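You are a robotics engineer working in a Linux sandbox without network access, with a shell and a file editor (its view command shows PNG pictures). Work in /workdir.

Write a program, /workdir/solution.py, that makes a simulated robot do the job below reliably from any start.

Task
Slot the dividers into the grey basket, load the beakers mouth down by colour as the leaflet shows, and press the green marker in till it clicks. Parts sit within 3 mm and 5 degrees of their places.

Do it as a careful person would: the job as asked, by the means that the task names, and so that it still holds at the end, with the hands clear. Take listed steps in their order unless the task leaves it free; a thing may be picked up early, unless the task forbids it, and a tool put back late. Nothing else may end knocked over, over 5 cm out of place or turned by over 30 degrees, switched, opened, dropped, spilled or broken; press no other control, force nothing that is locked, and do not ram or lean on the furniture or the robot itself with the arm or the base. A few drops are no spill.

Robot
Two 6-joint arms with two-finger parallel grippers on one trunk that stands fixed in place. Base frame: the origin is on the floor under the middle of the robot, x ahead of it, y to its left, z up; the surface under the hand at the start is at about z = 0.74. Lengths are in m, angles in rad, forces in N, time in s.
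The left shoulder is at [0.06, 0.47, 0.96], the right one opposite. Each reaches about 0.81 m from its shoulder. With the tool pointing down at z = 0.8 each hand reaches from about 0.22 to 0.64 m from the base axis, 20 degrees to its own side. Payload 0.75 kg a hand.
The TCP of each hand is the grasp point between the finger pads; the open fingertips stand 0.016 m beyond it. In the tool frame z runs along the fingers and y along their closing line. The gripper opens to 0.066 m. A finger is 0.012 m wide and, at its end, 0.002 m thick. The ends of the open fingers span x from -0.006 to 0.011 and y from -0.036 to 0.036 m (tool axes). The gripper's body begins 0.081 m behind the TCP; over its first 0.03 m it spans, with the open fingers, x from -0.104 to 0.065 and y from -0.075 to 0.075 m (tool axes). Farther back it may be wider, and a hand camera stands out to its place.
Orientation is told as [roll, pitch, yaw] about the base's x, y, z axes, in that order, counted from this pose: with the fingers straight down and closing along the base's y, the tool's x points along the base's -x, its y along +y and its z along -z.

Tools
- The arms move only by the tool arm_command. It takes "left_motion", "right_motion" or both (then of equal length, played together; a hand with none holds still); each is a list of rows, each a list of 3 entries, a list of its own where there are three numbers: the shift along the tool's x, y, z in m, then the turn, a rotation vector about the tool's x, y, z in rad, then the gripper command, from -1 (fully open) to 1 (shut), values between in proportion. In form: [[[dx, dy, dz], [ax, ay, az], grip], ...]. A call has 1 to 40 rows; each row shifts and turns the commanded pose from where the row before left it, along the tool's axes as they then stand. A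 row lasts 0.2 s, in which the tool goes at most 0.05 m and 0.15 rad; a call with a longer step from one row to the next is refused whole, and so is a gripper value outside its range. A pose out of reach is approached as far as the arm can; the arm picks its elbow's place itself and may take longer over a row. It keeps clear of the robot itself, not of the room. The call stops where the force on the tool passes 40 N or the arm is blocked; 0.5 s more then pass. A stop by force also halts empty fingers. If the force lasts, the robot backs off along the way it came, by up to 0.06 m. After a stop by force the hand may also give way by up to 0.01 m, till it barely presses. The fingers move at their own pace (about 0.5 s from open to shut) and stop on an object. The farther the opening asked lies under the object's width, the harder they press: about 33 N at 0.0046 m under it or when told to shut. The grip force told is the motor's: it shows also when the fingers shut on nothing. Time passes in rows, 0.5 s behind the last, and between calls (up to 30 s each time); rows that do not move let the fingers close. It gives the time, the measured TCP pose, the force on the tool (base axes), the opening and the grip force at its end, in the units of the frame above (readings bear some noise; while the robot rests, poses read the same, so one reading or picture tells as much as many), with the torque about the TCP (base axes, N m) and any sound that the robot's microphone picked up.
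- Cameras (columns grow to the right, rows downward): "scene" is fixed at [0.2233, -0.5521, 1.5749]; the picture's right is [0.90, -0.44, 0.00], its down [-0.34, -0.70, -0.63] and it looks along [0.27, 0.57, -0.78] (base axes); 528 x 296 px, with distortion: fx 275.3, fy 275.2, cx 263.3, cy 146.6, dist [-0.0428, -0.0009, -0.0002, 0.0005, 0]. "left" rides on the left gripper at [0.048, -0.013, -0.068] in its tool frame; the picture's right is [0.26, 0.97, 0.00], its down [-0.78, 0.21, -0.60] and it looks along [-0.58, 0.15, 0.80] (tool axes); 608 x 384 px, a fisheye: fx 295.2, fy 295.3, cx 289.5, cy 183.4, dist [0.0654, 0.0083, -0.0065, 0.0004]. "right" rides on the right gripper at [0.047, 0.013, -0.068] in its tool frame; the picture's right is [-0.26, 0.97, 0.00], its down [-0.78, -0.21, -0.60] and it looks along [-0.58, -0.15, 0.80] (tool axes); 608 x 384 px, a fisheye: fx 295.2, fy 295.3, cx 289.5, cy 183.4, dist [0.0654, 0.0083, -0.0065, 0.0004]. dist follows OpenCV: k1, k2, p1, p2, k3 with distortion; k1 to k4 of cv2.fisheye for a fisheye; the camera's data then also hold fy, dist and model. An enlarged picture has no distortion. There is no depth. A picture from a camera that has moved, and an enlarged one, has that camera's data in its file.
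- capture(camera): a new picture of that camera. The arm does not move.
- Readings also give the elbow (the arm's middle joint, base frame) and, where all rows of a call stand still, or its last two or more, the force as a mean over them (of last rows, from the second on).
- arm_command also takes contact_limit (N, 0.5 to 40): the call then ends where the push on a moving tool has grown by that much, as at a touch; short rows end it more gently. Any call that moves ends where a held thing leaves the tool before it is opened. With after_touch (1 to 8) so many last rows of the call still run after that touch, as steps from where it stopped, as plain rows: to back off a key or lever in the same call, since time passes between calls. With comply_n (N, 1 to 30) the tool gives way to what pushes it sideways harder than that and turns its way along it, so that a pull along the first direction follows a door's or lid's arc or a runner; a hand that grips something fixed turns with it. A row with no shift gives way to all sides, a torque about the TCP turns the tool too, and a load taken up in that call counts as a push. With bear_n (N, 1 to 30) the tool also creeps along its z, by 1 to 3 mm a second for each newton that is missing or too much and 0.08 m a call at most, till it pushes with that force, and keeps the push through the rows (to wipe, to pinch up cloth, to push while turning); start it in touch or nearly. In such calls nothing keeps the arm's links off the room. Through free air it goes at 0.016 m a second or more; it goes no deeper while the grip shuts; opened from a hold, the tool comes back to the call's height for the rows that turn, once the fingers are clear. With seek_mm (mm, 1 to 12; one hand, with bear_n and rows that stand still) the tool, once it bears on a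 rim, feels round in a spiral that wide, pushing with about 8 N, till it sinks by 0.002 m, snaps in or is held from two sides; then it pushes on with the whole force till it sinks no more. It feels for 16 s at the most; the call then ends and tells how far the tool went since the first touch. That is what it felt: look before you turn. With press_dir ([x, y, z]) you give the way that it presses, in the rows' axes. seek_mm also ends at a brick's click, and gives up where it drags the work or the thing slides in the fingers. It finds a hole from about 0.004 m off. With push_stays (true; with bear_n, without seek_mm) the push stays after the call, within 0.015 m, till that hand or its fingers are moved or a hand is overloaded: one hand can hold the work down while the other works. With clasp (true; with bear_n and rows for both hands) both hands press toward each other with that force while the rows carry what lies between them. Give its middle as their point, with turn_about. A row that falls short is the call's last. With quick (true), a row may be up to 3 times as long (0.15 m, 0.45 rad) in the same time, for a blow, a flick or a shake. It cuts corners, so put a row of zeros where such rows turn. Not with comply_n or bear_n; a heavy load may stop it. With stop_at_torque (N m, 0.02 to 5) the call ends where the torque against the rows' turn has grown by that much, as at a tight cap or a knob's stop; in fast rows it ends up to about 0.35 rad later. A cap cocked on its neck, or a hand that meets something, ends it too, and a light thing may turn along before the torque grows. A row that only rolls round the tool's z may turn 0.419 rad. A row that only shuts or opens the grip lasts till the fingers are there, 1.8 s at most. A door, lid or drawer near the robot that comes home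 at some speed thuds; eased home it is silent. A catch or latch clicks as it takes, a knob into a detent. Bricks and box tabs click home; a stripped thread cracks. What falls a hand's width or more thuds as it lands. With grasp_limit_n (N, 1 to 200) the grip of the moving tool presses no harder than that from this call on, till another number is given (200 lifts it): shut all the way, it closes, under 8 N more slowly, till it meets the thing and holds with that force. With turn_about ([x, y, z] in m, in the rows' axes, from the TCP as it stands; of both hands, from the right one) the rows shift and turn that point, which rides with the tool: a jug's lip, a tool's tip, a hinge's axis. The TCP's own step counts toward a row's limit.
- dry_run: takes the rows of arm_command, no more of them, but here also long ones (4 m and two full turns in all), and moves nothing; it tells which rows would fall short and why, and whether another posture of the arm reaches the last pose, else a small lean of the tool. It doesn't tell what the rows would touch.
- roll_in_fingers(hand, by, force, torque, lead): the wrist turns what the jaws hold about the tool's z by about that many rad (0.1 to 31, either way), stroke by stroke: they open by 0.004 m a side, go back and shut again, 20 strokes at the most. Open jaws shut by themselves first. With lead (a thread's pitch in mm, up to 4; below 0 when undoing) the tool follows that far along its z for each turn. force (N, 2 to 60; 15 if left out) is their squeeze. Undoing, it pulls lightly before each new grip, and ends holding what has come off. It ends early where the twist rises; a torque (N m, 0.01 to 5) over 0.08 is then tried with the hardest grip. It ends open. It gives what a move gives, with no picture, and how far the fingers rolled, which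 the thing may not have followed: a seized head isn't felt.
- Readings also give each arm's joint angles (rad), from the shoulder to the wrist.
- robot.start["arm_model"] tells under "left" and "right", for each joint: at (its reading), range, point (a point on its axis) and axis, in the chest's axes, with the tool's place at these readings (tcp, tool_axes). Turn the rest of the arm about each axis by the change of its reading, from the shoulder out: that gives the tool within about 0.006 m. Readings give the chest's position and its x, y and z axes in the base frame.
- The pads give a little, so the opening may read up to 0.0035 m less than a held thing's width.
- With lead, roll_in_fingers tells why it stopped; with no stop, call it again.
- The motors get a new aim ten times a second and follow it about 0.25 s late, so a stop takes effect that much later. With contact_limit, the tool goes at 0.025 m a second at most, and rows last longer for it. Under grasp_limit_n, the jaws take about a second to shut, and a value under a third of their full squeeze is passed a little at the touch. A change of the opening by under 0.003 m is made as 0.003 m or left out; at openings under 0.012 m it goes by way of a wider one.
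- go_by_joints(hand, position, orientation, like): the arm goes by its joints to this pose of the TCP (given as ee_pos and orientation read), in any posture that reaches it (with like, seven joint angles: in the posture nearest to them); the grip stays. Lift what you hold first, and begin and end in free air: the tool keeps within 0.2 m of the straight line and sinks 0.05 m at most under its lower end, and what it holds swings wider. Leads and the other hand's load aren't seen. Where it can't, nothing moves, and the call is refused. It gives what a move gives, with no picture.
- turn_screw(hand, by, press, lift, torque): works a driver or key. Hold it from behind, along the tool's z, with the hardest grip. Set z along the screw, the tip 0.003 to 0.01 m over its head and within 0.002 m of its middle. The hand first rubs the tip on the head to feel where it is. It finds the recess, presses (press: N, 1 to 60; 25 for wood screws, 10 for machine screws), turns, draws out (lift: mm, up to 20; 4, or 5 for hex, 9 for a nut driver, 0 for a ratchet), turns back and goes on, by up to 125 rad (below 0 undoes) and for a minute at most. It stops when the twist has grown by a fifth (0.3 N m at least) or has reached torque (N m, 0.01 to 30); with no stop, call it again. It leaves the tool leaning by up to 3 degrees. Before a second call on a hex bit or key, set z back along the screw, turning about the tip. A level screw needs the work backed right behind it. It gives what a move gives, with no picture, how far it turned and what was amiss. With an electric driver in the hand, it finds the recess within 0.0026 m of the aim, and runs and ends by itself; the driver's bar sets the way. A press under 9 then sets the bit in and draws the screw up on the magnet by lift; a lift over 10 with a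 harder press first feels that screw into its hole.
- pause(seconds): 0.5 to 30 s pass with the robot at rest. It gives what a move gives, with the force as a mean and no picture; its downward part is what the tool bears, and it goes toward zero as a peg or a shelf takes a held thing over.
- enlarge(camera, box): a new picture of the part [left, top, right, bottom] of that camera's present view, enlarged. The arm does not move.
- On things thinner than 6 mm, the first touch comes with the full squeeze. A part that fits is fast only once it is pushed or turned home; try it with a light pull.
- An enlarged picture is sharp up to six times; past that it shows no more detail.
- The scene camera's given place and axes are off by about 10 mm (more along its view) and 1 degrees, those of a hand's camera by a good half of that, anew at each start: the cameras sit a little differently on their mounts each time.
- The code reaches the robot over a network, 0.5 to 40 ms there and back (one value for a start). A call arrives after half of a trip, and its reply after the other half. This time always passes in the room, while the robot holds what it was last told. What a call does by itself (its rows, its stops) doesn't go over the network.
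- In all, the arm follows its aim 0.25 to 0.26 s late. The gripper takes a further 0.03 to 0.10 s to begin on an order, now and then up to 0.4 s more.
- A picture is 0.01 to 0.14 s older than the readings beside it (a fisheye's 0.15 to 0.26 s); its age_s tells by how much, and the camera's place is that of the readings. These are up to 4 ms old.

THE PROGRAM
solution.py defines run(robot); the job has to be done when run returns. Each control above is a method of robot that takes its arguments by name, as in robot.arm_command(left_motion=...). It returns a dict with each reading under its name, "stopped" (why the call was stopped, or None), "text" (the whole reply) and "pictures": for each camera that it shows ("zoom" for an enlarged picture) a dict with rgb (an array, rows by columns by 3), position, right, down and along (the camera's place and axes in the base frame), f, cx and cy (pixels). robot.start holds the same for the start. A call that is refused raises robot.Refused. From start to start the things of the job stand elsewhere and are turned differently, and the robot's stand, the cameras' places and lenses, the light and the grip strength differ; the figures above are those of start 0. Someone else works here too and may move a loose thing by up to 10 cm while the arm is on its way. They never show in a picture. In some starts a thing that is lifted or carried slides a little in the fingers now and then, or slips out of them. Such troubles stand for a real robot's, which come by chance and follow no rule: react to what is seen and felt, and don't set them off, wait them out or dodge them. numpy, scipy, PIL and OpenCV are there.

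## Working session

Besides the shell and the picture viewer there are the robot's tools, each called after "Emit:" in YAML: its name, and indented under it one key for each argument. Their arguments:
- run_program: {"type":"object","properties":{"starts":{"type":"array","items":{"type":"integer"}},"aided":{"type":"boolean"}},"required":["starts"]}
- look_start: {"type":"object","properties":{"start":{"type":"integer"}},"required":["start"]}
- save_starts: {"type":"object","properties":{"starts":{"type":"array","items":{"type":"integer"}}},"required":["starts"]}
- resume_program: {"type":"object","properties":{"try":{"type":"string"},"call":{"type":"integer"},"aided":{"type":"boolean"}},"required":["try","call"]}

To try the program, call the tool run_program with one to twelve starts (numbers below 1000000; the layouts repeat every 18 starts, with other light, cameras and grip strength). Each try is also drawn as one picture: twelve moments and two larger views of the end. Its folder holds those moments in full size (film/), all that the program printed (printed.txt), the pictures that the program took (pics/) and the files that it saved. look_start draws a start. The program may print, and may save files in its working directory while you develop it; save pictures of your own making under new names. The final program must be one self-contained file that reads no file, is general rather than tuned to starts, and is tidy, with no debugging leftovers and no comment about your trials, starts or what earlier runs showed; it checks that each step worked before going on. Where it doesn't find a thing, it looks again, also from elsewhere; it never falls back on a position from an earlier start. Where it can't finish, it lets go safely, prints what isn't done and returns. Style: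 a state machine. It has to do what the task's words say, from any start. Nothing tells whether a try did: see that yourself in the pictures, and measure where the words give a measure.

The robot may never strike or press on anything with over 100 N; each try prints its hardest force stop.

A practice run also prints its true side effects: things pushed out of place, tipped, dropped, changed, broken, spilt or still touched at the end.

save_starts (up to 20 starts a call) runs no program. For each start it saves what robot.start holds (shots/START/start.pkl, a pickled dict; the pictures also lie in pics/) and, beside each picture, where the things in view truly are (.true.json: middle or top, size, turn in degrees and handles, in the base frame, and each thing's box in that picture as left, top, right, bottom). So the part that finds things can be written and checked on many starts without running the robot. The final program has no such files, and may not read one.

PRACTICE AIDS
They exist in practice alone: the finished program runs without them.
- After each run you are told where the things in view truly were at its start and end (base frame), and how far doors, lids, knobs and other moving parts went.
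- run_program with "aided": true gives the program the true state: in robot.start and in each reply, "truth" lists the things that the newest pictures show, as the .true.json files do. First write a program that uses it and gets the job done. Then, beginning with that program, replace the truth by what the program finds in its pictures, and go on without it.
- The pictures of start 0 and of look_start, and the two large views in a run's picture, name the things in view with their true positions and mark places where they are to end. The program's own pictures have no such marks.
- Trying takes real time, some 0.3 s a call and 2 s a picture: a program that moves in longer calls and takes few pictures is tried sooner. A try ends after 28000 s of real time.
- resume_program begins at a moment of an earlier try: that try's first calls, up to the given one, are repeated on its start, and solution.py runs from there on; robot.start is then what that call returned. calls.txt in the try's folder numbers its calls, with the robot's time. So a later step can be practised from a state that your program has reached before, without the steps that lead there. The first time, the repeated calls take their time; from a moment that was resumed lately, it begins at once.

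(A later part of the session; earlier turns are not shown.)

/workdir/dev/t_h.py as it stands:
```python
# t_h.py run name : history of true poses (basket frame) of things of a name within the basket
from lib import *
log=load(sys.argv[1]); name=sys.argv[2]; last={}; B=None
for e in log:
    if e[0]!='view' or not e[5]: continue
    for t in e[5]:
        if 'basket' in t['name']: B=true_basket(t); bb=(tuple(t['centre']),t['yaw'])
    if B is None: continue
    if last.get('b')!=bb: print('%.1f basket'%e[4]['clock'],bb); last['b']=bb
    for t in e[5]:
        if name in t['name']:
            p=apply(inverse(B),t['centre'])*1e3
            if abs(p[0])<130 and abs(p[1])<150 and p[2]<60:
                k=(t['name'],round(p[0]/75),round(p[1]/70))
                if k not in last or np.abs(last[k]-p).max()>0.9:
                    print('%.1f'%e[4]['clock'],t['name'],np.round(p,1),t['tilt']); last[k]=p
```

```bash
cd /workdir && sed -n 560,680p runs/036_start1001/say.txt | cut -c1-160 | grep -v socket | head -60; cd dev; python3 t_h.py 036_start1001 "red beaker" | tail -30
```

```text
1349.3 CHECK
1355.7   sight red beaker 1.00 168 [1. 1.] [ 0.67 -1.63  0.    0.    0.    0.  ] True
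1355.7 placed red beaker None False
1355.7 CHOOSE
1355.7 move left red beaker from [301.76  -1.73 740.  ] to [456.25 118.69 746.  ] final tilt 0.00
1355.7 PICK
1370.0   sight yellow beaker 0.00 0 [0. 0.] [0. 0. 0. 0. 0. 0.] False
1370.0   sight yellow beaker 0.00 0 [0. 0.] [0. 0. 0. 0. 0. 0.] False
1371.3   sight red beaker 0.97 159 [1. 1.] [-1.81  0.84  0.    0.    0.   -0.  ] True
1372.9   settle 0 [-0.79  0.17 -0.6 ]
1374.4   settle 0 [-0.02 -0.62 -0.45]
1375.7   gap 46.5 [ 0.63 -0.38  0.89  0.69  3.28 -0.19]
1377.2 SET
1379.8   [left_ heard: thud, thud, thud | stopped in row 8 (left hand): the held thing left the tool; the commanded pose is now the measured one]
1379.8 TROUBLE the red beaker has left the left hand
1379.8 RECOVER
1385.5   basket left 0.79 356 [-0.32 -0.36  0.   -2.64 -0.15 -0.02]
1385.5 CHOOSE
1385.5 SCAN
1397.7   sight yellow beaker 0.04 1 [0.88 0.77] [0.21 0.03 0.   0.   0.   0.  ] False
1431.2 CHOOSE
1431.2 SCAN
1439.4   sight yellow beaker 0.07 3 [0.88 0.34] [  2.97 -11.15   0.     0.     0.    -0.  ] False
1470.8   sight yellow beaker 0.00 0 [0. 0.] [ 0. -0.  0.  0.  0. -0.] False
1477.7 CHOOSE
1477.7 SCAN
1507.8   sight blue beaker 0.00 0 [1. 1.] [ 0. -0.  0.  0.  0.  0.] False
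1511.1   sight yellow beaker 0.07 2 [0.92 0.84] [-1.06  0.02  0.    0.    0.   -0.  ] False
1525.2 CHOOSE
1525.2 SCAN
1545.0   sight blue beaker 0.12 3 [0.96 0.81] [ 0.18 -0.42  0.    0.    0.    0.  ] False
1575.8 CHOOSE
1575.8 move right red beaker from [ 334.11 -426.75  740.  ] to [402.96 -21.19 746.  ] final tilt 0.00
1575.8 PICK
1587.8   sight red beaker 1.00 164 [1. 1.] [-1.41  1.69  0.    0.    0.   -0.01] True
1589.3   settle 0 [ 0.23 -0.56  1.61]
1592.5   settle 2 [ 0.39 -0.11  1.22]
1593.8   gap 45.900000000000006 [ 0.74 -0.34  1.73 -7.59 -6.01  1.58]
1595.3 SET
1607.8   basket right 0.65 114 [ 0.45  0.77 -0.15 -4.18  0.66  1.56]
1608.9   basket right 0.75 142 [ 0.49  0.36  0.01 -2.1   1.22  0.51] closer
1608.9   held right 0.92 120 [-0.07 -0.48 -6.77 -1.69  6.53  0.89]
1608.9   sight red beaker 0.00 0 [0. 0.] [ 0. -0.  0.  0.  0. -0.] False
1608.9   sight red beaker 0.00 0 [0. 0.] [ 0.  0.  0.  0.  0. -0.] False
1608.9   sight red beaker 0.00 0 [0. 0.] [ 0. -0.  0.  0.  0. -0.] False
1608.9   sight red beaker 0.00 0 [0. 0.] [ 0.  0.  0.  0.  0. -0.] False
1608.9   sight blue beaker 0.00 0 [1. 1.] [ 0.  0.  0.  0.  0. -0.] False
1614.2   settle 2 [-0.46 -0.99 -1.17]
1615.2   basket right 0.71 116 [ 0.32  0.15 -0.24 -5.45 -0.27  1.89]
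1616.4   basket right 0.76 127 [ 0.71  0.05 -0.91 -6.32  0.3   1.96] closer
1616.4   held right 0.93 120 [-0.06 -0.07  0.05  0.22 -0.67  1.99]
1620.5   settle 1 [ 0.07 -0.46 -0.39]
1624.6   settle 3 [ 0.36 -0.09  0.1 ]
1624.6   down [ 0.36 -0.09  0.1  -3.39  1.82 -1.23]
1625.5 CHECK
1637.8   basket right 0.66 242 [-0.83  1.31  0.08 -1.17  1.35  0.39]
1638.9   basket right 0.89 329 [-0.5   0.84 -0.07 -2.73  0.57  1.12] closer
1638.9   sight yellow beaker 0.04 1 [0.92 0.67] [ 0.05 -0.07  0.    0.    0.   -0.  ] False
1638.9   sight blue beaker 0.28 5 [1.   0.97] [-0.03  0.71  0.    0.    0.   -0.  ] False
1638.9   sight red beaker 0.88 144 [1. 1.] [0.11 0.67 0.   0.   0.   0.  ] True
9.2 basket ((0.508, -0.013, 0.766), -100.0)
202.3 basket ((0.485, 0.011, 0.766), -95.0)
230.1 basket ((0.482, 0.014, 0.766), -94.0)
284.9 basket ((0.483, 0.014, 0.766), -94.0)
294.9 basket ((0.482, 0.016, 0.766), -94.0)
299.1 basket ((0.482, 0.015, 0.766), -94.0)
349.8 basket ((0.483, 0.014, 0.766), -94.0)
384.3 basket ((0.483, 0.013, 0.766), -94.0)
394.1 basket ((0.482, 0.014, 0.766), -94.0)
400.2 basket ((0.483, 0.013, 0.766), -94.0)
435.1 basket ((0.478, 0.022, 0.766), -111.0)
481.3 basket ((0.479, 0.021, 0.766), -111.0)
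489.9 basket ((0.48, 0.022, 0.766), -111.0)
565.9 basket ((0.479, 0.022, 0.766), -111.0)
620.9 basket ((0.483, 0.021, 0.766), -111.0)
687.9 basket ((0.482, 0.021, 0.766), -111.0)
695.5 basket ((0.483, 0.02, 0.766), -111.0)
1637.8 red beaker [ 73.8 -71.4  50. ] 180
1880.3 red beaker [ -1.5 -70.4  50. ] 180
```

View /workdir/runs/036_start1001/film.png

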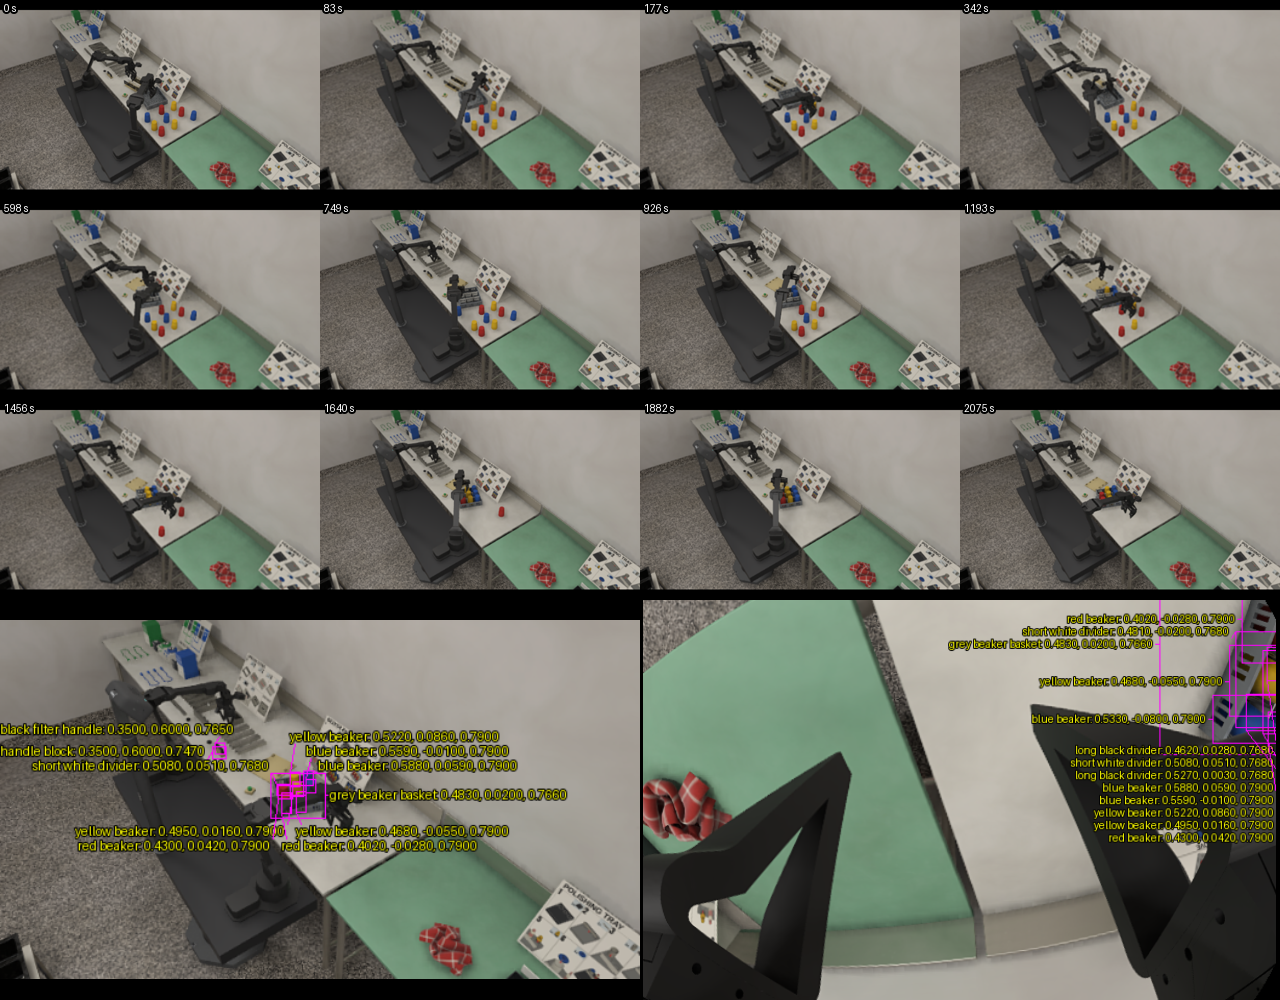

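```bash
cd /workdir && cat src/p5_plan.py
```

```text
# ----------------------------------------------------------------------------------------------
# Planning
# ----------------------------------------------------------------------------------------------

# A finger's cross-sections in the tool's frame: z, its span along x and how far it stands out from the pad.
FINGER_SECTIONS = ((0.016, -0.004, 0.008, 0.0025), (0.002, -0.007, 0.011, 0.008), (-0.012, -0.011, 0.015, 0.014),
                   (-0.025, -0.016, 0.023, 0.019), (-0.037, -0.020, 0.027, 0.024), (-0.06, -0.026, 0.022, 0.03))
HAND_BODY = np.array([(x, y, z) for x, z in ((0.055, -0.063), (0.065, -0.077)) for y in np.linspace(-0.04, 0.04, 5)]
                     + [(x, y, -0.081) for x in (-0.033, 0, 0.033) for y in np.linspace(-0.075, 0.075, 7)]
                     + [(x, y, -0.097) for x in (-0.104, -0.07) for y in (-0.028, 0, 0.028)])
WRIST = np.vstack([0.048 * heading(np.arange(8) * np.pi / 4) + z * UP for z in (-0.125, -0.16, -0.195)])
TALLEST = TABLE + FLOOR + BEAKER_PROFILE[-1][1]
BODY_FRONT = 0.165
RELAY_COST = 3.0
SLANT_GRASPS = ((0.072, np.arange(20) * 0.1), (0.05, np.arange(7, 22) * 0.1), (0.03, np.arange(12, 32, 2) * 0.1))
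BASKET_LEEWAY = (0.042, 0.42)
RUN_UP = 0.015

# Where the basket may be dragged: how far from where it stood, which way, and by what angle it is turned.
BASKET_SHIFTS = np.array([(length, way, angle) for length in (0, 0.022, BASKET_LEEWAY[0], 0.07, 0.1, 0.14)
                          for way in np.arange(16 if length else 1) * np.pi / 8 for angle in np.arange(-4, 5) * BASKET_LEEWAY[1] / 4])


class Seat:
    """The place of one part, in the basket's frame."""

    def __init__(self, name, T):
        self.name, self.T = name, T

    def error(self, part, basket):
        """How far the part's middle is from its place here, and by what angle it is turned from that."""
        T = inverse(basket.T @ self.T) @ part.T
        spin = 0 if isinstance(part, Round) else wrap(yaw_of(T), np.pi)
        return np.linalg.norm(apply(T, part.middle) - part.middle), np.hypot(lean_of(T), spin)

    def holds(self, part, basket):
        """Whether a part sits here. The margin for errors of measuring shrinks as it is set anew, and once the marker is in."""
        margin = 0.0001 if basket.marked else max(0.0011 - 0.0002 * part.settings, 0.0001)
        tolerance = 0.003 - margin, 0.06
        return part.name == self.name and not part.unfinished and all(np.less(self.error(part, basket), tolerance))


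SEATS = ([Seat('black divider', flat_pose(0, k * CELL_PITCH[1], 0, FLOOR)) for k in (0.5, -0.5)]
         + [Seat('white divider', flat_pose(k * CELL_PITCH[0], 0, np.pi / 2, FLOOR)) for k in (0.5, -0.5)]
         + [Seat(colour + ' beaker', flat_pose(*(CELL_PITCH * [column, row]), 0, FLOOR))
            for colour, row in (('blue', 1), ('yellow', 0), ('red', -1)) for column in (-1, 0, 1)]
         + [Seat('green marker', shift(SOCKET))])


class Move:
    """One carry: the tool's pose in the part's frame, and the part's poses where it is taken and where it goes.

    It ends in a seat or on the table, and is final if the part is to stay there.
    """

    def __init__(self, arm, part, grasp, start, end, seat=None, final=False):
        self.arm, self.part, self.grasp, self.start, self.end = arm, part, grasp, start, end
        self.seat, self.final, self.opening, self.width = seat, final, part.opening, part.width
        if isinstance(part, Round):
            self.width = 2 * part.radius(apply(grasp, PINCH)[2])


def hand_points(gap):
    fingers = [(x, side * (gap / 2 + y), z) for z, back, front, thick in FINGER_SECTIONS
               for x in np.linspace(back, front, 3) for y in (thick / 6, thick / 2, thick) for side in (-1, 1)]
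    return np.vstack([fingers, HAND_BODY, WRIST])


def hand_room(poses, gap, obstacles):
    """How far the hand stays from the table, the robot's body and the obstacles at each of some poses."""
    points = apply_each(poses, hand_points(gap))
    room = np.minimum(points[..., 2] - TABLE, points[..., 0] - BODY_FRONT)
    for part in obstacles:
        corners = part.corners(0.025)
        near = np.all((points > corners.min(0)) & (points < corners.max(0)), -1)
        room[near] = np.minimum(room[near], part.clearance(points[near]))
    return room.min(1)


def shortfall(value, wanted):
    return np.maximum(1 - value / wanted, 0) ** 2


def stance_costs(arm, poses, gap, obstacles, spare=0.0):
    """How awkward it is to work at each of an array of tool poses: more so after mishaps there, infinitely if impossible."""
    slack = np.minimum(arm.chain.slack(poses) - spare, arm.chain.slack(shift(0, 0, 0.055) @ poses))
    roll, bend, spin = arm.chain.posture(poses)
    tilt = np.arccos(np.clip(-poses[..., 2, 2], -1, 1))
    possible, room = (slack >= 0) & (tilt < 1.02), np.zeros(slack.shape)
    room[possible] = hand_room(poses[possible], gap, obstacles)
    cost = ((tilt / 0.5) ** 2 + 0.1 * spin ** 2 + 0.5 * roll ** 2 + shortfall(bend, 0.8)
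            + 0.8 * shortfall(slack, 0.025) + 1.5 * shortfall(slack, 0.008) + 3 * shortfall(room, 0.012))
    for mishap in arm.mishaps:
        cost += np.linalg.norm((poses - mishap) / [1, 1, 1, 0.1], axis=(-2, -1)) < 0.3
    return np.where(room > 0.0025, cost, np.inf)


class Stances:
    """The best way for an arm to hold a part at a pose, for each of some grasps."""

    def __init__(self, arm, part, T, obstacles, grasps=None, spare=0.0):
        self.arm, self.part = arm, part
        self.grasps = np.array([tool_pose(part.pinch, 0, tilt) for tilt in part.tilts] if grasps is None else grasps)
        turned = np.array([T @ turn(angle) for angle in part.turns])
        costs = stance_costs(arm, turned @ self.grasps[:, None], part.opening, [p for p in obstacles if p is not part], spare)
        self.cost, self.poses = costs.min(1), turned[costs.argmin(1)]

    def cost_to(self, end):
        return np.min(self.cost + end.cost)

    def move_to(self, end, seat, final):
        k = np.argmin(self.cost + end.cost)
        return Move(self.arm, self.part, self.grasps[k], self.poses[k], end.poses[k], seat, final)


def needed_tilt(arm, points):
    """About how far the hand must be tilted to reach some points."""
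    distance = np.linalg.norm((points - arm.chain.shoulder)[..., :2], axis=-1)
    return np.arcsin(np.clip((distance - 0.582) / WRIST_TO_TCP, 0, 1))


@functools.cache
def seat_grasps(seat):
    """Tool poses in the basket's frame that hold a divider in its seat, or the marker beside the loaded beakers."""
    kind = Divider if 'divider' in seat.name else Marker
    poses = np.array([seat.T @ turn(angle) @ tool_pose(kind.pinch, 0, tilt) for tilt in kind.tilts for angle in kind.turns])
    basket = flat_pose(0.5, 0, 0)
    load = [Beaker('red', basket @ other.T) for other in SEATS if 'beaker' in other.name and kind is Marker]
    return poses[hand_room(basket @ poses, kind.opening, load + [Basket(basket)]) > 0.003]


def wall_grasps():
    """Tool poses in the basket's frame, and openings, that pinch the top of a wall or the boss."""
    x, y = BASKET_HALF - WALL / 2
    spots = ([(side * x, along, np.pi / 2, 0.024) for side in (-1, 1) for along in (-0.07, 0, 0.07)]
             + [(along, side * y, 0, 0.024) for side in (-1, 1) for along in (-0.075, 0.075)]
             + [(0, y, 0, 0.024), (0, SOCKET[1] - 0.002, np.pi / 2, 0.048)])
    return [(np.array([tool_pose(np.array([x, y, RIM - 0.008]), yaw + back, tilt)
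                       for back in (0, np.pi) for tilt in np.arange(-2, 7) * 0.1]), gap) for x, y, yaw, gap in spots]


class Planner:
    """Chooses which hand takes which part where, and where the basket should stand for that."""

    def __init__(self, scene):
        self.scene = scene

    def stances(self, arm, part, T, grasps=None):
        spare = 0.006 if isinstance(part, Marker) else 0.0
        return Stances(arm, part, T, self.scene.parts, grasps, spare)

    def takes(self, arm, part):
        """Ways to take a part where it is; a divider just out of reach is taken with a slight lean."""
        T = part.T
        stances = self.stances(arm, part, T)
        if isinstance(part, Divider) and stances.cost.min() > 3:
            side = np.sign(apply(inverse(T), arm.chain.shoulder)[1])
            for lean in np.arange(1, 10) * 0.03:
                leant = self.stances(arm, part, T @ about(part.pinch, pose(rot([-side * lean, 0, 0]))))
                better = leant.cost + 20 * lean < stances.cost
                stances.cost[better], stances.poses[better] = leant.cost[better] + 20 * lean, leant.poses[better]
        return stances

    def stops(self, beaker, count):
        """Places to stand a beaker for a while: empty cells and spots on the bare table. Pairs of pose and seat."""
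        scene = self.scene
        cells = [(scene.basket.T @ seat.T, seat) for seat in SEATS if 'beaker' in seat.name]
        trodden = np.array(scene.trodden)[:, 1]
        grid = np.array([(x, y, TABLE + 0.01) for x in np.arange(0.24, 0.5, 0.02)
                         for y in np.arange(trodden.min(), trodden.max() + 0.01, 0.02)])
        room = np.min([other.clearance(grid) for other in scene.parts if other is not beaker], 0)
        score = np.linalg.norm(grid[:, :2] - [0.33, 0], axis=1) + 0.3 * shortfall(room, 0.09)
        score[(room < 0.055) | (scene.inset(grid) < 0.05)] = np.inf
        spots = best_apart(np.array([flat_pose(x, y, 0) for x, y, _ in grid]), -score, count, 0.035)
        return [cell for cell in cells if not scene.occupant(cell[0], beaker)] + [(T, None) for T in spots]

    def next_move(self, parts, seats):
        """The first carry of the easiest way to bring parts to seats, with a stop on the way if need be."""
        scene, sample = self.scene, parts[0]
        takes = {(arm, part): self.takes(arm, part) for arm in scene.arms for part in parts}
        puts = {(arm, part, seat): self.stances(arm, part, scene.basket.T @ seat.T)
                for arm in scene.arms for part in parts for seat in seats}
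        stops = [({arm: Stances(arm, sample, T, scene.parts) for arm in scene.arms}, cell)
                 for T, cell in (self.stops(None, 6) if isinstance(sample, Beaker) else [])]

        def best_way(part, seat):
            ways = [(takes[arm, part].cost_to(puts[arm, part, seat]), takes[arm, part], puts[arm, part, seat], seat, True)
                    for arm in scene.arms]
            ways += [(RELAY_COST + takes[first, part].cost_to(stop[first]) + stop[second].cost_to(puts[second, part, seat]),
                      takes[first, part], stop[first], cell, False)
                     for stop, cell in stops for first, second in itertools.product(scene.arms, repeat=2) if cell is not seat]
            cost, take, *rest = min(ways, key=lambda way: way[0])
            return cost, take.move_to(*rest)

        def urgency(pair):
            part, seat = pair
            return part.settings > 0 and ways[pair][1].final, not ways[pair][1].final, self.depth(seat)

        ways = {(part, seat): best_way(part, seat) for part in parts for seat in seats}
        count = min(len(parts), len(seats))
        pairings = [list(zip(some, chosen)) for some in itertools.permutations(parts, count)
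                    for chosen in itertools.combinations(seats, count)]
        pairs = min(pairings, key=lambda pairs: sum(min(ways[pair][0], 100) for pair in pairs))
        possible = [pair for pair in pairs if np.isfinite(ways[pair][0])
                    and not (isinstance(sample, Beaker) and scene.occupant(ways[pair][1].end, pair[0]))]
        return ways[max(possible, key=urgency)][1] if possible else None

    def slant_stances(self, arm, beaker, T, without=()):
        """Ways to hold a beaker at a pose, at any angle to its axis, from which the open hand can rise past it."""
        grasps = [tool_pose(height * UP, 0, tilt) @ shift(0.004 * UP)
                  for height, tilts in SLANT_GRASPS for tilt in np.r_[tilts, -tilts]]
        passed = [Beaker(beaker.colour, shift(-depth * UP) @ T) for depth in (0, 0.015, 0.03, 0.045)]
        return Stances(arm, beaker, T, [part for part in self.scene.parts if part not in without] + passed, grasps)

    def righting_move(self, beaker):
        """The first carry of the easiest way to stand a fallen beaker up; it may have to be laid another way round first."""
        arms, spots = self.scene.arms, [T for T, cell in self.stops(beaker, 6) if not cell]
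        stands = [self.slant_stances(arm, beaker, T) for arm in arms for T in spots]

        def cheapest(takes, puts):
            ways = [(take.cost_to(put), take, put) for take in takes for put in puts if take.arm is put.arm]
            return min(ways, key=lambda way: way[0], default=(np.inf, None, None))

        takes = [self.slant_stances(arm, beaker, beaker.T) for arm in arms]
        ways = [cheapest(takes, stands)]
        for spot, angle in itertools.product(spots[:3], np.arange(12) * np.pi / 6) if ways[0][0] > 12 else ():
            laid = [self.slant_stances(arm, beaker, spot @ turn(angle) @ beaker.on_its_side) for arm in arms]
            cost, take, put = cheapest(takes, laid)
            ways.append((cost + RELAY_COST + cheapest(laid, stands)[0], take, put))
        cost, take, put = min(ways, key=lambda way: way[0])
        say('righting %.1f direct %.1f' % (cost, ways[0][0]))
        return take.move_to(put, None, False) if np.isfinite(cost) else None

    def take_cost(self, beaker, without=()):
        """How awkward it would be to take a fallen beaker if some parts were not there."""
        return min(self.slant_stances(arm, beaker, beaker.T, without).cost.min() for arm in self.scene.arms)

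    def freeing_move(self, beaker):
        """A move that makes room for a hand round a fallen beaker: a neighbour is carried off, or the basket dragged away."""
        scene = self.scene
        near = [part for part in scene.things if isinstance(part, Beaker) and not part.toppled and beaker.clearance(part.place) < 0.13]
        if np.isinf(self.take_cost(beaker, near)):
            return None if scene.in_basket(beaker) else self.parting_move(beaker, near)
        near.sort(key=lambda part: (self.take_cost(beaker, [part]) + 2 * scene.in_basket(part), beaker.clearance(part.place)))
        for part in near:
            spots = [T for T, cell in self.stops(part, 25) if not cell and beaker.clearance(T[:3, 3]) > 0.14]
            for T, arm in itertools.product(spots, scene.arms):
                take, put = self.stances(arm, part, part.T), self.stances(arm, part, T)
                if np.isfinite(take.cost_to(put)):
                    return take.move_to(put, None, False)
        return None

    def parting_move(self, beaker, neighbours):
        """A drag of the basket, within its leeway, after which only its neighbours could hem a fallen beaker in."""
        scene, start, rings = self.scene, self.scene.basket.T, apply(beaker.T, beaker.rings)
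        goals, efforts = self.basket_goals()
        costs, room = np.full(len(goals), np.inf), scene.basket.clearance(rings).min()
        for k in np.flatnonzero(efforts < 1):
            if scene.basket.clearance(apply(start @ inverse(goals[k]), rings)).min() > room + 0.01 and self.clear_way(goals[k]):
                scene.shift_base(scene.basket, goals[k])
                costs[k] = self.take_cost(beaker, neighbours) + 10 * efforts[k]
                scene.shift_base(scene.basket, start)
        return self.best_drag(goals, costs, np.inf)

    def press_move(self, marker):
        """The easiest stance that has the shut fingers' edge flat on the seated marker and little twist on the forearm."""
        seat, others = self.scene.basket.T @ SEATS[-1].T, [part for part in self.scene.parts if part is not marker]
        grasps = np.array([turn(yaw) @ shift(marker.height * UP) @ pose(rot([lean, 0, 0]) @ TOOL_DOWN)
                           @ shift(-FINGERTIP - [0, np.clip(0.04 * lean, -0.002, 0.002), 0])
                           for yaw in marker.turns for lean in np.arange(-12, 13) * 0.05])
        facing_away = 0.3 * grasps[:, 1, 0]
        costs = np.array([stance_costs(arm, seat @ grasps, 0, others, 0.006) + 6 * arm.chain.posture(seat @ grasps)[0] ** 2
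                          + facing_away for arm in self.scene.arms])
        side, k = np.unravel_index(costs.argmin(), costs.shape)
        say('press', side, 'cost %.1f lean %.2f' % (costs.min(), lean_of(grasps[k] @ pose(TOOL_DOWN))), np.array(self.scene.arms[side].chain.posture(seat @ grasps[k])), self.scene.arms[side].chain.slack(seat @ grasps[k]), hand_room((seat @ grasps[k])[None], 0, others))
        return Move(self.scene.arms[side], marker, grasps[k], seat, seat, SEATS[-1], True) if np.isfinite(costs.min()) else None

    def berth(self, arm, T, liked):
        """The pose T for the part in a hand, turned the way that suits the hand, or None if no way will do."""
        part, grasp = arm.load, inverse(arm.hold)
        obstacles = [other for other in self.scene.parts if other is not part]
        nearest = max((T @ turn(angle) for angle in part.turns), key=lambda turned: turned[:3, 0] @ liked[:3, 0])
        tool = nearest @ grasp
        if arm.chain.slack(tool) > -part.overreach and hand_room(tool[None], part.opening, obstacles)[0] > -0.002:
            return nearest
        stances = Stances(arm, part, T, obstacles, [grasp])
        return stances.poses[0] if np.isfinite(stances.cost[0]) else None

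    def move_on(self, arm, seats):
        """Where the part that a hand holds can go: to one of the seats, or else to a stop. A divider may be tipped for it."""
        scene, part = self.scene, arm.load
        tips = np.arange(-8, 9) * 0.06 if isinstance(part, Divider) else np.zeros(1)
        grasps = [inverse(arm.hold) @ about(PINCH, pose(rot([0, tip, 0]))) for tip in tips]
        places = [(scene.basket.T @ seat.T, seat, True) for seat in sorted(seats, key=self.depth, reverse=True)
                  if seat.name == part.name]
        if isinstance(part, Beaker):
            places = [place for place in places if not scene.occupant(place[0], part)]
            places += [(T, cell, False) for T, cell in self.stops(part, 25)]
        for T, *rest in places:
            stances = Stances(arm, part, T, scene.parts, grasps)
            k = np.argmin(stances.cost + 0.5 * (tips != 0) + np.abs(tips))
            if np.isfinite(stances.cost[k]):
                return Move(arm, part, stances.grasps[k], part.T, stances.poses[k], *rest)
        return None

    def depth(self, seat):
        """How far a seat lies from the nearer shoulder; the far ones are filled first."""
        return min(np.linalg.norm(apply(self.scene.basket.T, seat.T[:3, 3]) - arm.chain.shoulder) for arm in self.scene.arms)

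    def strains(self, baskets, seats):
        """How hard the seats are to reach with the basket at each of some poses; above 1 it is better moved."""
        left, worst = self.scene.left.chain, np.zeros(len(baskets))
        for seat in seats:
            if 'beaker' in seat.name:
                strain = np.min([needed_tilt(arm, (baskets @ seat.T)[:, :3, 3]) for arm in self.scene.arms], 0) / 0.55
            else:
                poses = baskets[:, None] @ seat_grasps(seat)
                slack = np.minimum(left.slack(poses) - 0.008, left.slack(shift(0, 0, 0.055) @ poses) - 0.002)
                tilt = np.arccos(np.clip(-poses[..., 2, 2], -1, 1))
                strain = np.where(slack > 0, tilt / 0.5 + 0.5 * shortfall(slack, 0.015), 3 - 5 * np.maximum(slack, -0.2)).min(1)
            worst = np.maximum(worst, strain)
        return worst

    def basket_move(self, seats, least):
        """A drag that brings the seats into easier reach, if their strain is above least and there is one."""
        now = self.strains(self.scene.basket.T[None], seats)[0]
        if now <= least:
            return None
        goals, efforts = self.basket_goals()
        return self.best_drag(goals, np.maximum(self.strains(goals, seats), 0.6) + efforts, now - 0.1)

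    def basket_goals(self):
        """The poses to which the basket might be dragged, and how unwelcome each drag is."""
        goals = np.array([shift(length * heading(way)) @ self.scene.basket_home @ turn(angle) for length, way, angle in BASKET_SHIFTS])
        beyond, moves = BASKET_SHIFTS[:, 0] / BASKET_LEEWAY[0], inverse(self.scene.basket.T) @ goals
        lengths, angles = np.linalg.norm(moves[:, :2, 3], axis=1), np.abs(moves[:, 1, 0])
        efforts = 2 * lengths + 0.3 * angles + (beyond > 1.01) * (0.8 + 0.2 * beyond)
        return goals, np.where(lengths + 0.12 * angles < 0.008, np.inf, efforts)

    def best_drag(self, goals, costs, most):
        """The drag to the cheapest of some goals that can be had for less than the cost most, if there is one."""
        goals = goals[np.argsort(costs)[:np.sum(costs < most)]]
        return next(filter(None, map(self.drag_to, filter(self.clear_way, goals))), None)

    def basket_return(self):
        """A push with the open fingertips against a wall that brings the basket nearer to where it stood, if there is one."""
        scene, start, ways = self.scene, self.scene.basket.T, [(np.inf, None)]
        others = [part for part in scene.parts if part is not scene.basket]
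        outside = [part for part in others if not scene.in_basket(part)]
        for arm, yaw in itertools.product(scene.arms, np.arange(4) * np.pi / 2):
            length = heading(yaw) @ apply(inverse(start), scene.basket_home[:3, 3]) - 0.008
            goal, touch = start @ shift(length * heading(yaw)), (RIM - 0.014) * UP - heading(yaw) * [*(BASKET_HALF + 0.008), 0]
            if length > 0.005 and self.clear_way(goal):
                grasps = np.array([tool_pose(touch, yaw, tilt) for tilt in np.arange(3, 8) * 0.1])
                costs = (stance_costs(arm, start @ shift(-RUN_UP * heading(yaw)) @ grasps, OPEN_GAP, others, 0.005)
                         + stance_costs(arm, goal @ grasps, OPEN_GAP, outside, 0.005))
                ways.append((costs.min() - 100 * length, Move(arm, scene.basket, grasps[costs.argmin()], start, goal)))
        say('returns', np.array([way[0] for way in ways]))
        return min(ways, key=lambda way: way[0])[1]

    def clear_way(self, goal):
        """Whether the basket can slide to a pose without meeting anything, going farther back than it has been or overhanging."""
        scene, start = self.scene, self.scene.basket.T
        outline = Edges()
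        outline.rectangle([0, 0, 0.01], [BASKET_HALF[0], 0, 0], [0, BASKET_HALF[1], 0], 0.02, UP)
        outline = np.vstack([outline.point, box_corners([[*-BASKET_HALF, 0.01], [*BASKET_HALF, 0.01]]), box_corners(BOSS)])
        points = np.array([apply(between(start, goal, share), outline) for share in np.linspace(0, 1, 5)])
        inset, back = scene.inset(points).min(1), max(apply(T, outline)[:, 0].max() for T in (start, scene.basket_home))
        if points[..., 0].max() > back + 0.002 or inset.min() < min(0, inset[0] - 0.001):
            return False
        for part in scene.parts:
            if part is not scene.basket and not scene.in_basket(part):
                room = part.clearance(points).min(1) - (0.022 if isinstance(part, Marker) else 0)
                if room.min() < min(0.012, room[0] - 0.001):
                    return False
        return True

    def drag_to(self, goal):
        scene, best, lowest = self.scene, None, np.inf
        outside = [part for part in scene.parts if part is not scene.basket and not scene.in_basket(part)]
        inside = [part for part in scene.parts if scene.in_basket(part)]
        for arm, (grasps, gap) in itertools.product([arm for arm in scene.arms if not arm.holds], wall_grasps()):
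            costs = (stance_costs(arm, scene.basket.T @ grasps, gap, outside + inside, 0.005)
                     + stance_costs(arm, goal @ grasps, gap, outside, 0.005))
            spins = [arm.chain.posture(T @ grasps)[2] for T in (scene.basket.T, goal)]
            costs[np.abs(spins[0] - spins[1]) > 2] = np.inf
            if costs.min() < lowest:
                best, lowest = Move(arm, scene.basket, grasps[costs.argmin()], scene.basket.T, goal), costs.min()
                best.opening, best.width = gap, gap - 0.0175
        return best
```

```bash
cd /workdir && cat src/p4_arm.py
```

```text
# ----------------------------------------------------------------------------------------------
# Arms
# ----------------------------------------------------------------------------------------------

LINK = 0.303
WRIST_TO_TCP = 0.2
WRIST_REACH = 0.602
JOINT_STIFFNESS = np.array([43.0, 265.0, 227.0, 10.4, 37.0, 10.4])

# Middles of balls, 0.045 m in radius, that cover the hand.
HAND_BALLS = np.array([(0, 0, -0.015), (0, 0.04, -0.09), (0, -0.04, -0.09), (0.035, 0, -0.08), (-0.07, 0, -0.11), (0, 0, -0.15)])


class Trouble(Exception):
    """A step did not go as it should."""


class Slipped(Trouble):
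    """What the hand held has left it."""


class Chain:
    """The kinematics of one arm, from the robot's own model."""

    USED = [0, 1, 3, 4, 5, 6]

    def __init__(self, model, chest):
        self.at, self.limits = np.array(model['at'])[self.USED], np.array(model['range'])[self.USED]
        self.points = np.array(model['point'])[self.USED] + chest
        self.axes = unit(np.array(model['axis'])[self.USED])
        self.home = pose(Rotation.from_matrix(np.transpose(model['tool_axes'])).as_matrix(), chest + model['tcp'])
        self.shoulder = self.points[1]

    def _walk(self, q):
        T, frames = np.eye(4), []
        for R, point in zip(rot(self.axes * (q - self.at)[:, None]), self.points):
            frames.append(T)
            T = T @ pose(R, point - R @ point)
        return T @ self.home, np.array(frames)

    def tool(self, q):
        return self._walk(q)[0]

    def within_limits(self, q):
        """The joint angles q, kept off their ends and with the elbow short of straight."""
        return np.clip(q, np.maximum(self.limits[:, 0] + 0.004, [-9, -9, 0.26, -9, -9, -9]), self.limits[:, 1] - 0.004)

    def jacobian(self, q):
        T, frames = self._walk(q)
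        axes = np.einsum('kij,kj->ki', frames[:, :3, :3], self.axes)
        points = np.einsum('kij,kj->ki', frames[:, :3, :3], self.points) + frames[:, :3, 3]
        return T, np.hstack([np.cross(axes, T[:3, 3] - points), axes]).T

    def solve(self, goal, q):
        """The joint angles near q that come closest to a pose, and how far they miss it."""
        for _ in range(25):
            T, J = self.jacobian(q)
            error = np.r_[goal[:3, 3] - T[:3, 3], rotvec(goal @ inverse(T))]
            if np.abs(error).max() < 2e-6:
                break
            step = np.linalg.solve(J.T @ J + 1e-6 * np.eye(6), J.T @ error)
            q = q + step / max(1, np.abs(step).max() / 0.25)
            q[2] = max(q[2], 0.24)
        return q, np.abs(error).max()

    def to_polar(self, T):
        """Bearing, radius and height of the wrist; then the tool's swing and spin against that bearing."""
        x, y, z = apply(T, [0, 0, -WRIST_TO_TCP]) - self.shoulder
        bearing = np.arctan2(y, x)
        local = rot(-bearing * UP) @ T[:3, :3] @ TOOL_DOWN
        axis = np.cross(UP, local[:, 2])
        swing = unit(axis) * np.arctan2(np.linalg.norm(axis), local[2, 2])
        return np.array([bearing, np.hypot(x, y), z, swing[0], swing[1], yaw_of(rot(-swing) @ local)])

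    def from_polar(self, polar):
        bearing, radius, height, swing_x, swing_y, spin = polar
        R = rot(bearing * UP) @ rot([swing_x, swing_y, 0]) @ rot(spin * UP) @ TOOL_DOWN
        return pose(R, self.shoulder + radius * heading(bearing) + height * UP + WRIST_TO_TCP * R[:, 2])

    def _wrist(self, T):
        """Bearing, elevation and distance of the wrist from the shoulder, and how much farther it could go."""
        x, y, z = np.moveaxis(T[..., :3, 3] - WRIST_TO_TCP * T[..., :3, 2] - self.shoulder, -1, 0)
        elevation, distance = np.arctan2(z, np.hypot(x, y)), np.sqrt(x * x + y * y + z * z)
        reach = np.minimum(WRIST_REACH, 2 * LINK * np.cos(np.maximum(0.21 - elevation, 0)))
        return np.arctan2(y, x), elevation, distance, reach - distance

    def spare(self, T):
        return self._wrist(T)[3]

    def _forearm(self, T):
        bearing, elevation, distance, _ = self._wrist(T)
        slope = (elevation - np.arccos(np.minimum(distance / (2 * LINK), 1)))[..., None]
        return heading(bearing) * np.cos(slope) + UP * np.sin(slope)

    def bulk(self, T):
        """Middles of balls that cover the hand and the forearm, at any array of poses."""
        forearm = apply_each(T, [-WRIST_TO_TCP * UP]) - np.linspace(0, LINK, 6)[:, None] * self._forearm(T)[..., None, :]
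        return np.concatenate([apply_each(T, HAND_BALLS), forearm], -2)

    def posture(self, T):
        """The forearm's roll, the wrist's bend and the hand's spin at any array of poses."""
        forearm, axis = self._forearm(T), T[..., :3, 2]
        hinge = unit(np.cross(forearm, axis))
        roll = np.arccos(np.clip((hinge * heading(self._wrist(T)[0] + np.pi / 2)).sum(-1), -1, 1))
        spin = np.arctan2((hinge * T[..., :3, 0]).sum(-1), (hinge * T[..., :3, 1]).sum(-1))
        return roll, np.arccos(np.clip((forearm * axis).sum(-1), -1, 1)), spin

    def slack(self, T):
        """How much farther than these poses the wrist could go; below zero they are out of reach."""
        bearing, elevation, distance, spare = self._wrist(T)
        roll, bend, spin = self.posture(T)
        easy = (roll < 1.3) & (bend > 0.4) & (bend < 2.05) & (np.abs(spin) < 2.85 - 0.35 * roll)
        off_trunk = np.linalg.norm(apply_each(T, [-WRIST_TO_TCP * UP])[..., 0, :2], axis=-1) > 0.21
        return np.where(easy & off_trunk & (np.abs(bearing) < 1.75) & (distance * np.cos(elevation) > 0.2), spare, -1.0)

    def lean_in(self, T, pivot, spare=0.002):
        """The pose T, leant towards the shoulder about a pivot just as far as the reach and the wrist's bend demand."""
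        axis = unit(np.cross(pivot - self.shoulder, UP))
        for angle in np.arange(0, 0.6, 0.004):
            leant = about(pivot, pose(rot(angle * axis))) @ T
            if self.spare(leant) >= spare and self.posture(leant)[1] < 2.13:
                break
        return leant


class Friction:
    """Learns how far each joint stays behind its command: a sag, and a band against its way of moving."""

    BAND = np.radians([0.10, 0.85, 0.36, 0.15, 0.2, 0.2])
    SCATTER = np.radians([0.08, 0.12, 0.15, 0.13, 0.15, 0.14])

    def __init__(self):
        self.state = np.column_stack([np.zeros(6), self.BAND])
        self.spread = np.array([np.diag([band, 0.25 * band]) ** 2 for band in self.BAND])

    def lag(self, way):
        return self.state[:, 0] + way * self.state[:, 1]

    def loosen(self, travel):
        self.spread[:, 0, 0] += (self.BAND * (0.04 + np.minimum(1.2 * travel, 0.7))) ** 2

    def learn(self, lag, way, sliding):
        surprise = lag - self.lag(way)
        for joint in np.flatnonzero((way != 0) & (sliding | (way * surprise > -self.SCATTER))):
            h, spread = np.array([1, way[joint]]), self.spread[joint]
            gain = spread @ h / (h @ spread @ h + self.SCATTER[joint] ** 2)
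            change = surprise[joint] if sliding[joint] else surprise[joint] + way[joint] * self.SCATTER[joint]
            self.state[joint] += gain * change
            self.spread[joint] = spread - np.outer(gain, h @ spread)


class Arm:
    """Moves a hand to true poses, allowing for the joints' offsets and friction."""

    def __init__(self, robot, side, sounds):
        start = robot.start
        self.robot, self.side, self.sounds = robot, side, sounds
        self.chain = Chain(start['arm_model'][side], np.array(start['chest position']))
        self.rest = tool_pose(self.chain.shoulder + [0.3, 0, 0.04], 0, 0)
        self.offsets, self.grip = np.zeros(6), -1.0
        self.load, self.hold, self.mishaps = None, None, []
        self._take(start)
        self.lens = View(start['pictures'][side])
        self.mount = self.finger_mount = self.told_mount = inverse(self.tool) @ self.lens.pose
        self.command = self.q.copy()
        self.friction = Friction()

    tool = property(lambda self: self.chain.tool(self.q + self.offsets))
    camera = property(lambda self: self.tool @ self.mount)
    gap = property(lambda self: self.reply[self.side + '_finger_gap'])
    holds = property(lambda self: self.load is not None and self.gap > max(0.0012, self.load.width - 0.008))

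    def _take(self, reply):
        self.reply = reply
        R = Rotation.from_euler('xyz', reply[self.side + '_orientation']).as_matrix() @ TOOL_DOWN
        rough = np.array(reply[self.side + '_joint angles'])[Chain.USED]
        self.q = self.chain.solve(pose(R, reply[self.side + '_ee_pos']), rough)[0]
        if reply.get('heard'):
            self.sounds += reply['heard'].split(', ')
        if self.load:
            self.load.T = self.tool @ self.hold

    def _check_load(self):
        if self.load and not self.holds:
            raise Slipped(f'the {self.load.name} has left the {self.side} hand')

    def _send(self, rows, **options):
        self._take(self.robot.arm_command(**{self.side + '_motion': rows}, **options))
        note('lag', self.side, self.q, self.command, self.reply[self.side + '_ft_force'], self.reply[self.side + '_wrist_torque'])
        stopped = bool(self.reply['stopped']) or 'short by' in self.reply['text']
        if stopped:
            self.command = self.q + self.friction.lag(0)
            self.friction.loosen(1)
        self._check_load()
        return not stopped

    def _joint_path(self, path):
        q, angles = self.q + self.offsets, []
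        for T in path:
            q, miss = self.chain.solve(T, q)
            angles.append(self.chain.within_limits(q - self.offsets))
            if miss > 0.003 or np.abs(angles[-1] + self.offsets - q).max() > 0.03:
                raise Trouble(f'a pose is out of the {self.side} arm\'s reach')
        return angles

    def follow(self, path, free=True, rest=1, **options):
        """Leads the tool through true poses, one a row, and tells whether it got through them all.

        Free moves, which touch nothing, also teach the arm how far its joints lag.
        """
        angles = self._joint_path(path)
        rows, last = [], self.chain.tool(self.command)
        way, farthest, turning = np.zeros(6), self.q, self.q
        for q in angles:
            moving = (np.abs(q - farthest) > 7e-4) | ((q - farthest) * way > 0)
            turning = np.where(moving & (np.sign(q - farthest) != way), farthest, turning)
            way, farthest = np.where(moving, np.sign(q - farthest), way), np.where(moving, q, farthest)
            self.command = self.chain.within_limits(q + self.friction.lag(way))
            T = self.chain.tool(self.command)
            rows += self._rows(inverse(last) @ T)
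            last = T
        rows += self._rows(np.eye(4)) * rest
        self.friction.loosen(np.abs(angles[-1] - self.q)[:3].max())
        for first in range(0, len(rows), 40):
            if not self._send(rows[first:first + 40], **options):
                return False
        if free:
            self.friction.learn(self.command - self.q, way, (self.q - turning) * way > 0.0015)
        return True

    def _rows(self, step):
        way, turn = step[:3, 3], rotvec(step)
        count = int(max(np.linalg.norm(way) / 0.049, np.linalg.norm(turn) / 0.148)) + 1
        return [[(rot(-turn * i / count) @ way / count).tolist(), (turn / count).tolist(), float(self.grip)]
                for i in range(count)]

    def _go(self, path, **options):
        if not self.follow(path, **options):
            raise Trouble(f'the {self.side} arm was stopped on its way')

    def line(self, goal, step=0.012, **options):
        """Goes straight to a pose."""
        start = self.tool
        way, angles = goal[:3, 3] - start[:3, 3], rotvec(goal @ inverse(start))
        count = int(max(np.linalg.norm(way) / step, np.linalg.norm(angles) / (5 * step))) + 1
        self._go([between(start, goal, k / count) for k in range(1, count + 1)], **options)

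    def hoist(self, T, height, step=0.012, **options):
        """Goes straight up or down to some height above the pose T, leaning only where the reach demands it."""
        now = self.tool[2, 3] - T[2, 3]
        self._go([self.above(T, h) for h in np.linspace(now, height, int(abs(height - now) / step) + 2)[1:]], **options)

    def shrug(self):
        """Lifts the hand by the shoulder joint alone, which works from any posture."""
        self.follow([self.chain.tool(self.q + self.offsets - [0, angle, 0, 0, 0, 0]) for angle in np.arange(1, 9) * 0.03])

    def arc(self, goal, step=0.04):
        """A path to a pose that leads round the shoulder without dipping, and starts and ends gently."""
        start = self.tool
        a, b = self.chain.to_polar(start), self.chain.to_polar(goal)
        change, length = b - a, np.linalg.norm(goal[:3, 3] - start[:3, 3])
        angle = max(np.linalg.norm(change[3:5]), abs(change[5] + change[0]), abs(change[5]))
        count, path = int(max(length / step, angle / (3.2 * step))) + 2, []
        for s in 0.5 - 0.5 * np.cos(np.arange(1, count) / count * np.pi):
            polar = a + s * change
            polar[2] += max(0, start[2, 3] + s * (goal[2, 3] - start[2, 3]) - self.chain.from_polar(polar)[2, 3])
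            polar[1] = min(polar[1], np.sqrt(WRIST_REACH ** 2 - polar[2] ** 2))
            path.append(self.chain.from_polar(polar))
        return np.array(path + [goal])

    def swing(self, goal):
        self._go(self.arc(goal))

    def above(self, T, height):
        """The pose T, raised by some height and leant in if it would be out of reach there."""
        raised = shift(0, 0, height) @ T
        return self.chain.lean_in(raised, raised[:3, 3] - 0.05 * UP)

    def miss(self, goal, point=PINCH):
        """How far the tool is from a pose: the shift of a point in its frame and the turn, in the base's axes."""
        return np.r_[apply(goal, point) - apply(self.tool, point), rotvec(goal @ inverse(self.tool))]

    def _jacobian(self, point):
        tool, J = self.chain.jacobian(self.q + self.offsets)
        J[:3] += np.cross(J[3:].T, tool[:3, :3] @ point).T
        return J

    def settle(self, goal, points=(PINCH,), level=0.0008, height=0.002, tries=7):
        """Corrects the tool's pose in free air, sparing the joints, until some points in its frame are at their goals."""
        weight = np.array([0.0002, 0.0002, 0.0008, 0.008, 0.008, 0.005] * len(points)) ** -2
        for attempt in range(tries + 1):
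            errors = np.array([self.miss(goal, point) for point in points])
            worst = max(np.hypot(*errors.T[:2]).max() / level, np.abs(errors[:, 2]).max() / height,
                        np.linalg.norm(errors[0, 3:]) / 0.02)
            there = worst < 1 + max(0, attempt - 3) / 5
            if there or attempt == tries:
                say('  settle', attempt, errors[:, :3].ravel() * 1e3)
                return there
            J = np.vstack([self._jacobian(point) for point in points])
            change = np.linalg.solve(J.T @ (J * weight[:, None]) + np.eye(6) / 0.015 ** 2, J.T @ (weight * errors.ravel()))
            self.follow([self.chain.tool(self.chain.within_limits(self.q + change) + self.offsets)])

    def lower(self, goal, point=PINCH, step=0.007, most=0.008, steer=0.0):
        """Sinks straight to a pose in short steps, pressing lightly at most; each step takes back a share steer of the drift."""
        extra, aside = 0.0, np.zeros(2)
        for _ in range(40):
            miss = self.miss(goal, point)
            wanted, aside = max(-miss[2] - step, 0), np.clip(aside + steer * miss[:2], -0.003, 0.003)
            if miss[2] > -0.001 or extra > most or not self.follow([shift(*aside, wanted - extra) @ goal], free=False):
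                break
            extra = max(extra + np.clip(0.6 * (-self.miss(goal, point)[2] - wanted), -0.002, 0.003), -0.002)

    def push(self, goal, force, point=PINCH, rows=4):
        """Bears straight down with a force at the pose goal, by leading each joint as far as it will yield."""
        strain = self._jacobian(point)[2] * -force / JOINT_STIFFNESS
        lag = self.friction.lag(np.tanh(strain / Friction.BAND))
        target = self.chain.within_limits(self._joint_path([goal])[0] + strain + lag)
        poses = [self.chain.tool(self.command + s * (target - self.command)) for s in np.linspace(0, 1, rows + 1)]
        self.command = target
        return self._send(sum((self._rows(inverse(a) @ b) for a, b in zip(poses, poses[1:])), []) + self._rows(np.eye(4)))

    def relax(self):
        """Takes the strain out of the joints, so that the hand stays where it is when it lets go."""
        self.push(self.tool, 0.0, rows=2)

    def wait(self, seconds=0.5):
        self._take(self.robot.pause(seconds=seconds))

    def set_gap(self, gap, squeeze=200):
        self.grip, self.load = float(np.clip(1 - 2 * gap / OPEN_GAP, -1, 1)), None
        self._send(self._rows(np.eye(4)), grasp_limit_n=squeeze)

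    def bear(self, part, T):
        """Notes that the fingers hold a part, which is at the pose T now."""
        self.load, self.hold, part.T = part, inverse(self.tool) @ T, T

    def frame(self, points):
        """The box of this hand's picture that holds some points, or None if enlarging would not pay."""
        uv, size = self.lens.project(apply(inverse(self.camera), points)), self.lens.size
        low, high = np.clip(uv.min(0) - 12, 0, size), np.clip(uv.max(0) + 12, 0, size)
        half = np.minimum(np.maximum((high - low) / 2, max(52, 0.3 * np.max(high - low))), size / 2)
        middle = np.clip((low + high) / 2, half, size - half)
        return np.int32(np.r_[middle - half, middle + half]).tolist() if half.max() < 190 else None

    def look(self, points=None):
        """A picture from this hand's camera with the fingers masked, enlarged round some points if any are given."""
        self.wait()
        self._check_load()
        box = None if points is None else self.frame(points)
        if box is None:
            view = View(self.robot.capture(camera=self.side)['pictures'][self.side])
        else:
            view = View(self.robot.enlarge(camera=self.side, box=box)['pictures']['zoom'])
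        view.arm, view.q, view.pose = self, self.q, self.camera
        block_fingers(view, self.mount, self.gap)
        return view


class Calibration:
    """Finds the joints' offsets and the cameras' mounts from the hands' views of the basket.

    The unknowns are twelve for each arm and the basket's (x, y, yaw).
    """

    ARM_SIGMA = np.r_[np.radians([1.2, 0.5, 0.6, 2.5, 1.2, 1.5]), [0.0004] * 3, [0.006] * 3]
    FIT_SIGMA = np.r_[[0.0002] * 3, [0.0012] * 3]

    def __init__(self, arms, basket):
        self.arms, self.sightings = list(arms), []
        self.x = np.r_[np.zeros(24), basket[0, 3], basket[1, 3], yaw_of(basket)]
        self._solve()

    basket = property(lambda self: flat_pose(*self.x[24:]))

    def _columns(self, arm):
        return np.r_[12 * self.arms.index(arm) + np.arange(12), 24, 25, 26]

    def _error(self, arm, q, T):
        """How a sighting differs from the basket's expected pose, and the slope of that."""
        x, basket = self.x[self._columns(arm)], self.basket
        tool, J = arm.chain.jacobian(q + x[:6])
        error = pose_vector(inverse(tool @ small_pose(x[6:12]) @ arm.finger_mount @ T) @ basket)
        twists = np.hstack([J, np.kron(np.eye(2), tool[:3, :3])])
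        twists[:3] += np.cross(twists[3:].T, basket[:3, 3] - tool[:3, 3]).T
        return error, np.kron(np.eye(2), basket[:3, :3].T) @ np.hstack([-twists, np.eye(6)[:, [0, 1, 5]]])

    def _expected_spread(self, view):
        J, columns = self._error(view.arm, view.q, inverse(view.pose) @ self.basket)[1], self._columns(view.arm)
        return J @ self.covariance[np.ix_(columns, columns)] @ J.T

    def _fit_spread(self, fit):
        return 9 * np.linalg.inv(fit.information + np.eye(6)) + np.diag(self.FIT_SIGMA ** 2)

    def doubt(self, view):
        """How far the basket may lie from where a view should show it: shift and turn."""
        sigma = np.sqrt(np.diag(self._expected_spread(view)))
        return np.clip(2.5 * sigma[:3].max(), 0.003, 0.03), max(2 * sigma[3:].max(), 0.01)

    def surprise(self, view, fit):
        """How many standard deviations a fit lies from the basket's expected pose."""
        error = self._error(view.arm, view.q, fit.T)[0]
        return np.sqrt(error @ np.linalg.solve(self._fit_spread(fit) + self._expected_spread(view), error))

    def add(self, view, fit):
        self.sightings.append((view.arm, view.q, fit.T, np.linalg.inv(self._fit_spread(fit))))
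        self._solve()

    def _solve(self):
        prior = np.r_[self.ARM_SIGMA, self.ARM_SIGMA, 0.05, 0.05, 0.3] ** -2
        for _ in range(3):
            H, pull = np.diag(prior), np.r_[-prior[:24] * self.x[:24], 0, 0, 0]
            for arm, q, T, weight in self.sightings:
                (error, J), columns = self._error(arm, q, T), self._columns(arm)
                weight = weight / (1 + error @ weight @ error / 60)
                H[np.ix_(columns, columns)] += J.T @ weight @ J
                pull[columns] -= J.T @ weight @ error
            self.covariance = np.linalg.inv(H)
            self.x = self.x + self.covariance @ pull
        for arm, x in zip(self.arms, self.x[:24].reshape(2, 12)):
            arm.offsets, arm.mount = x[:6], small_pose(x[6:]) @ arm.finger_mount
```

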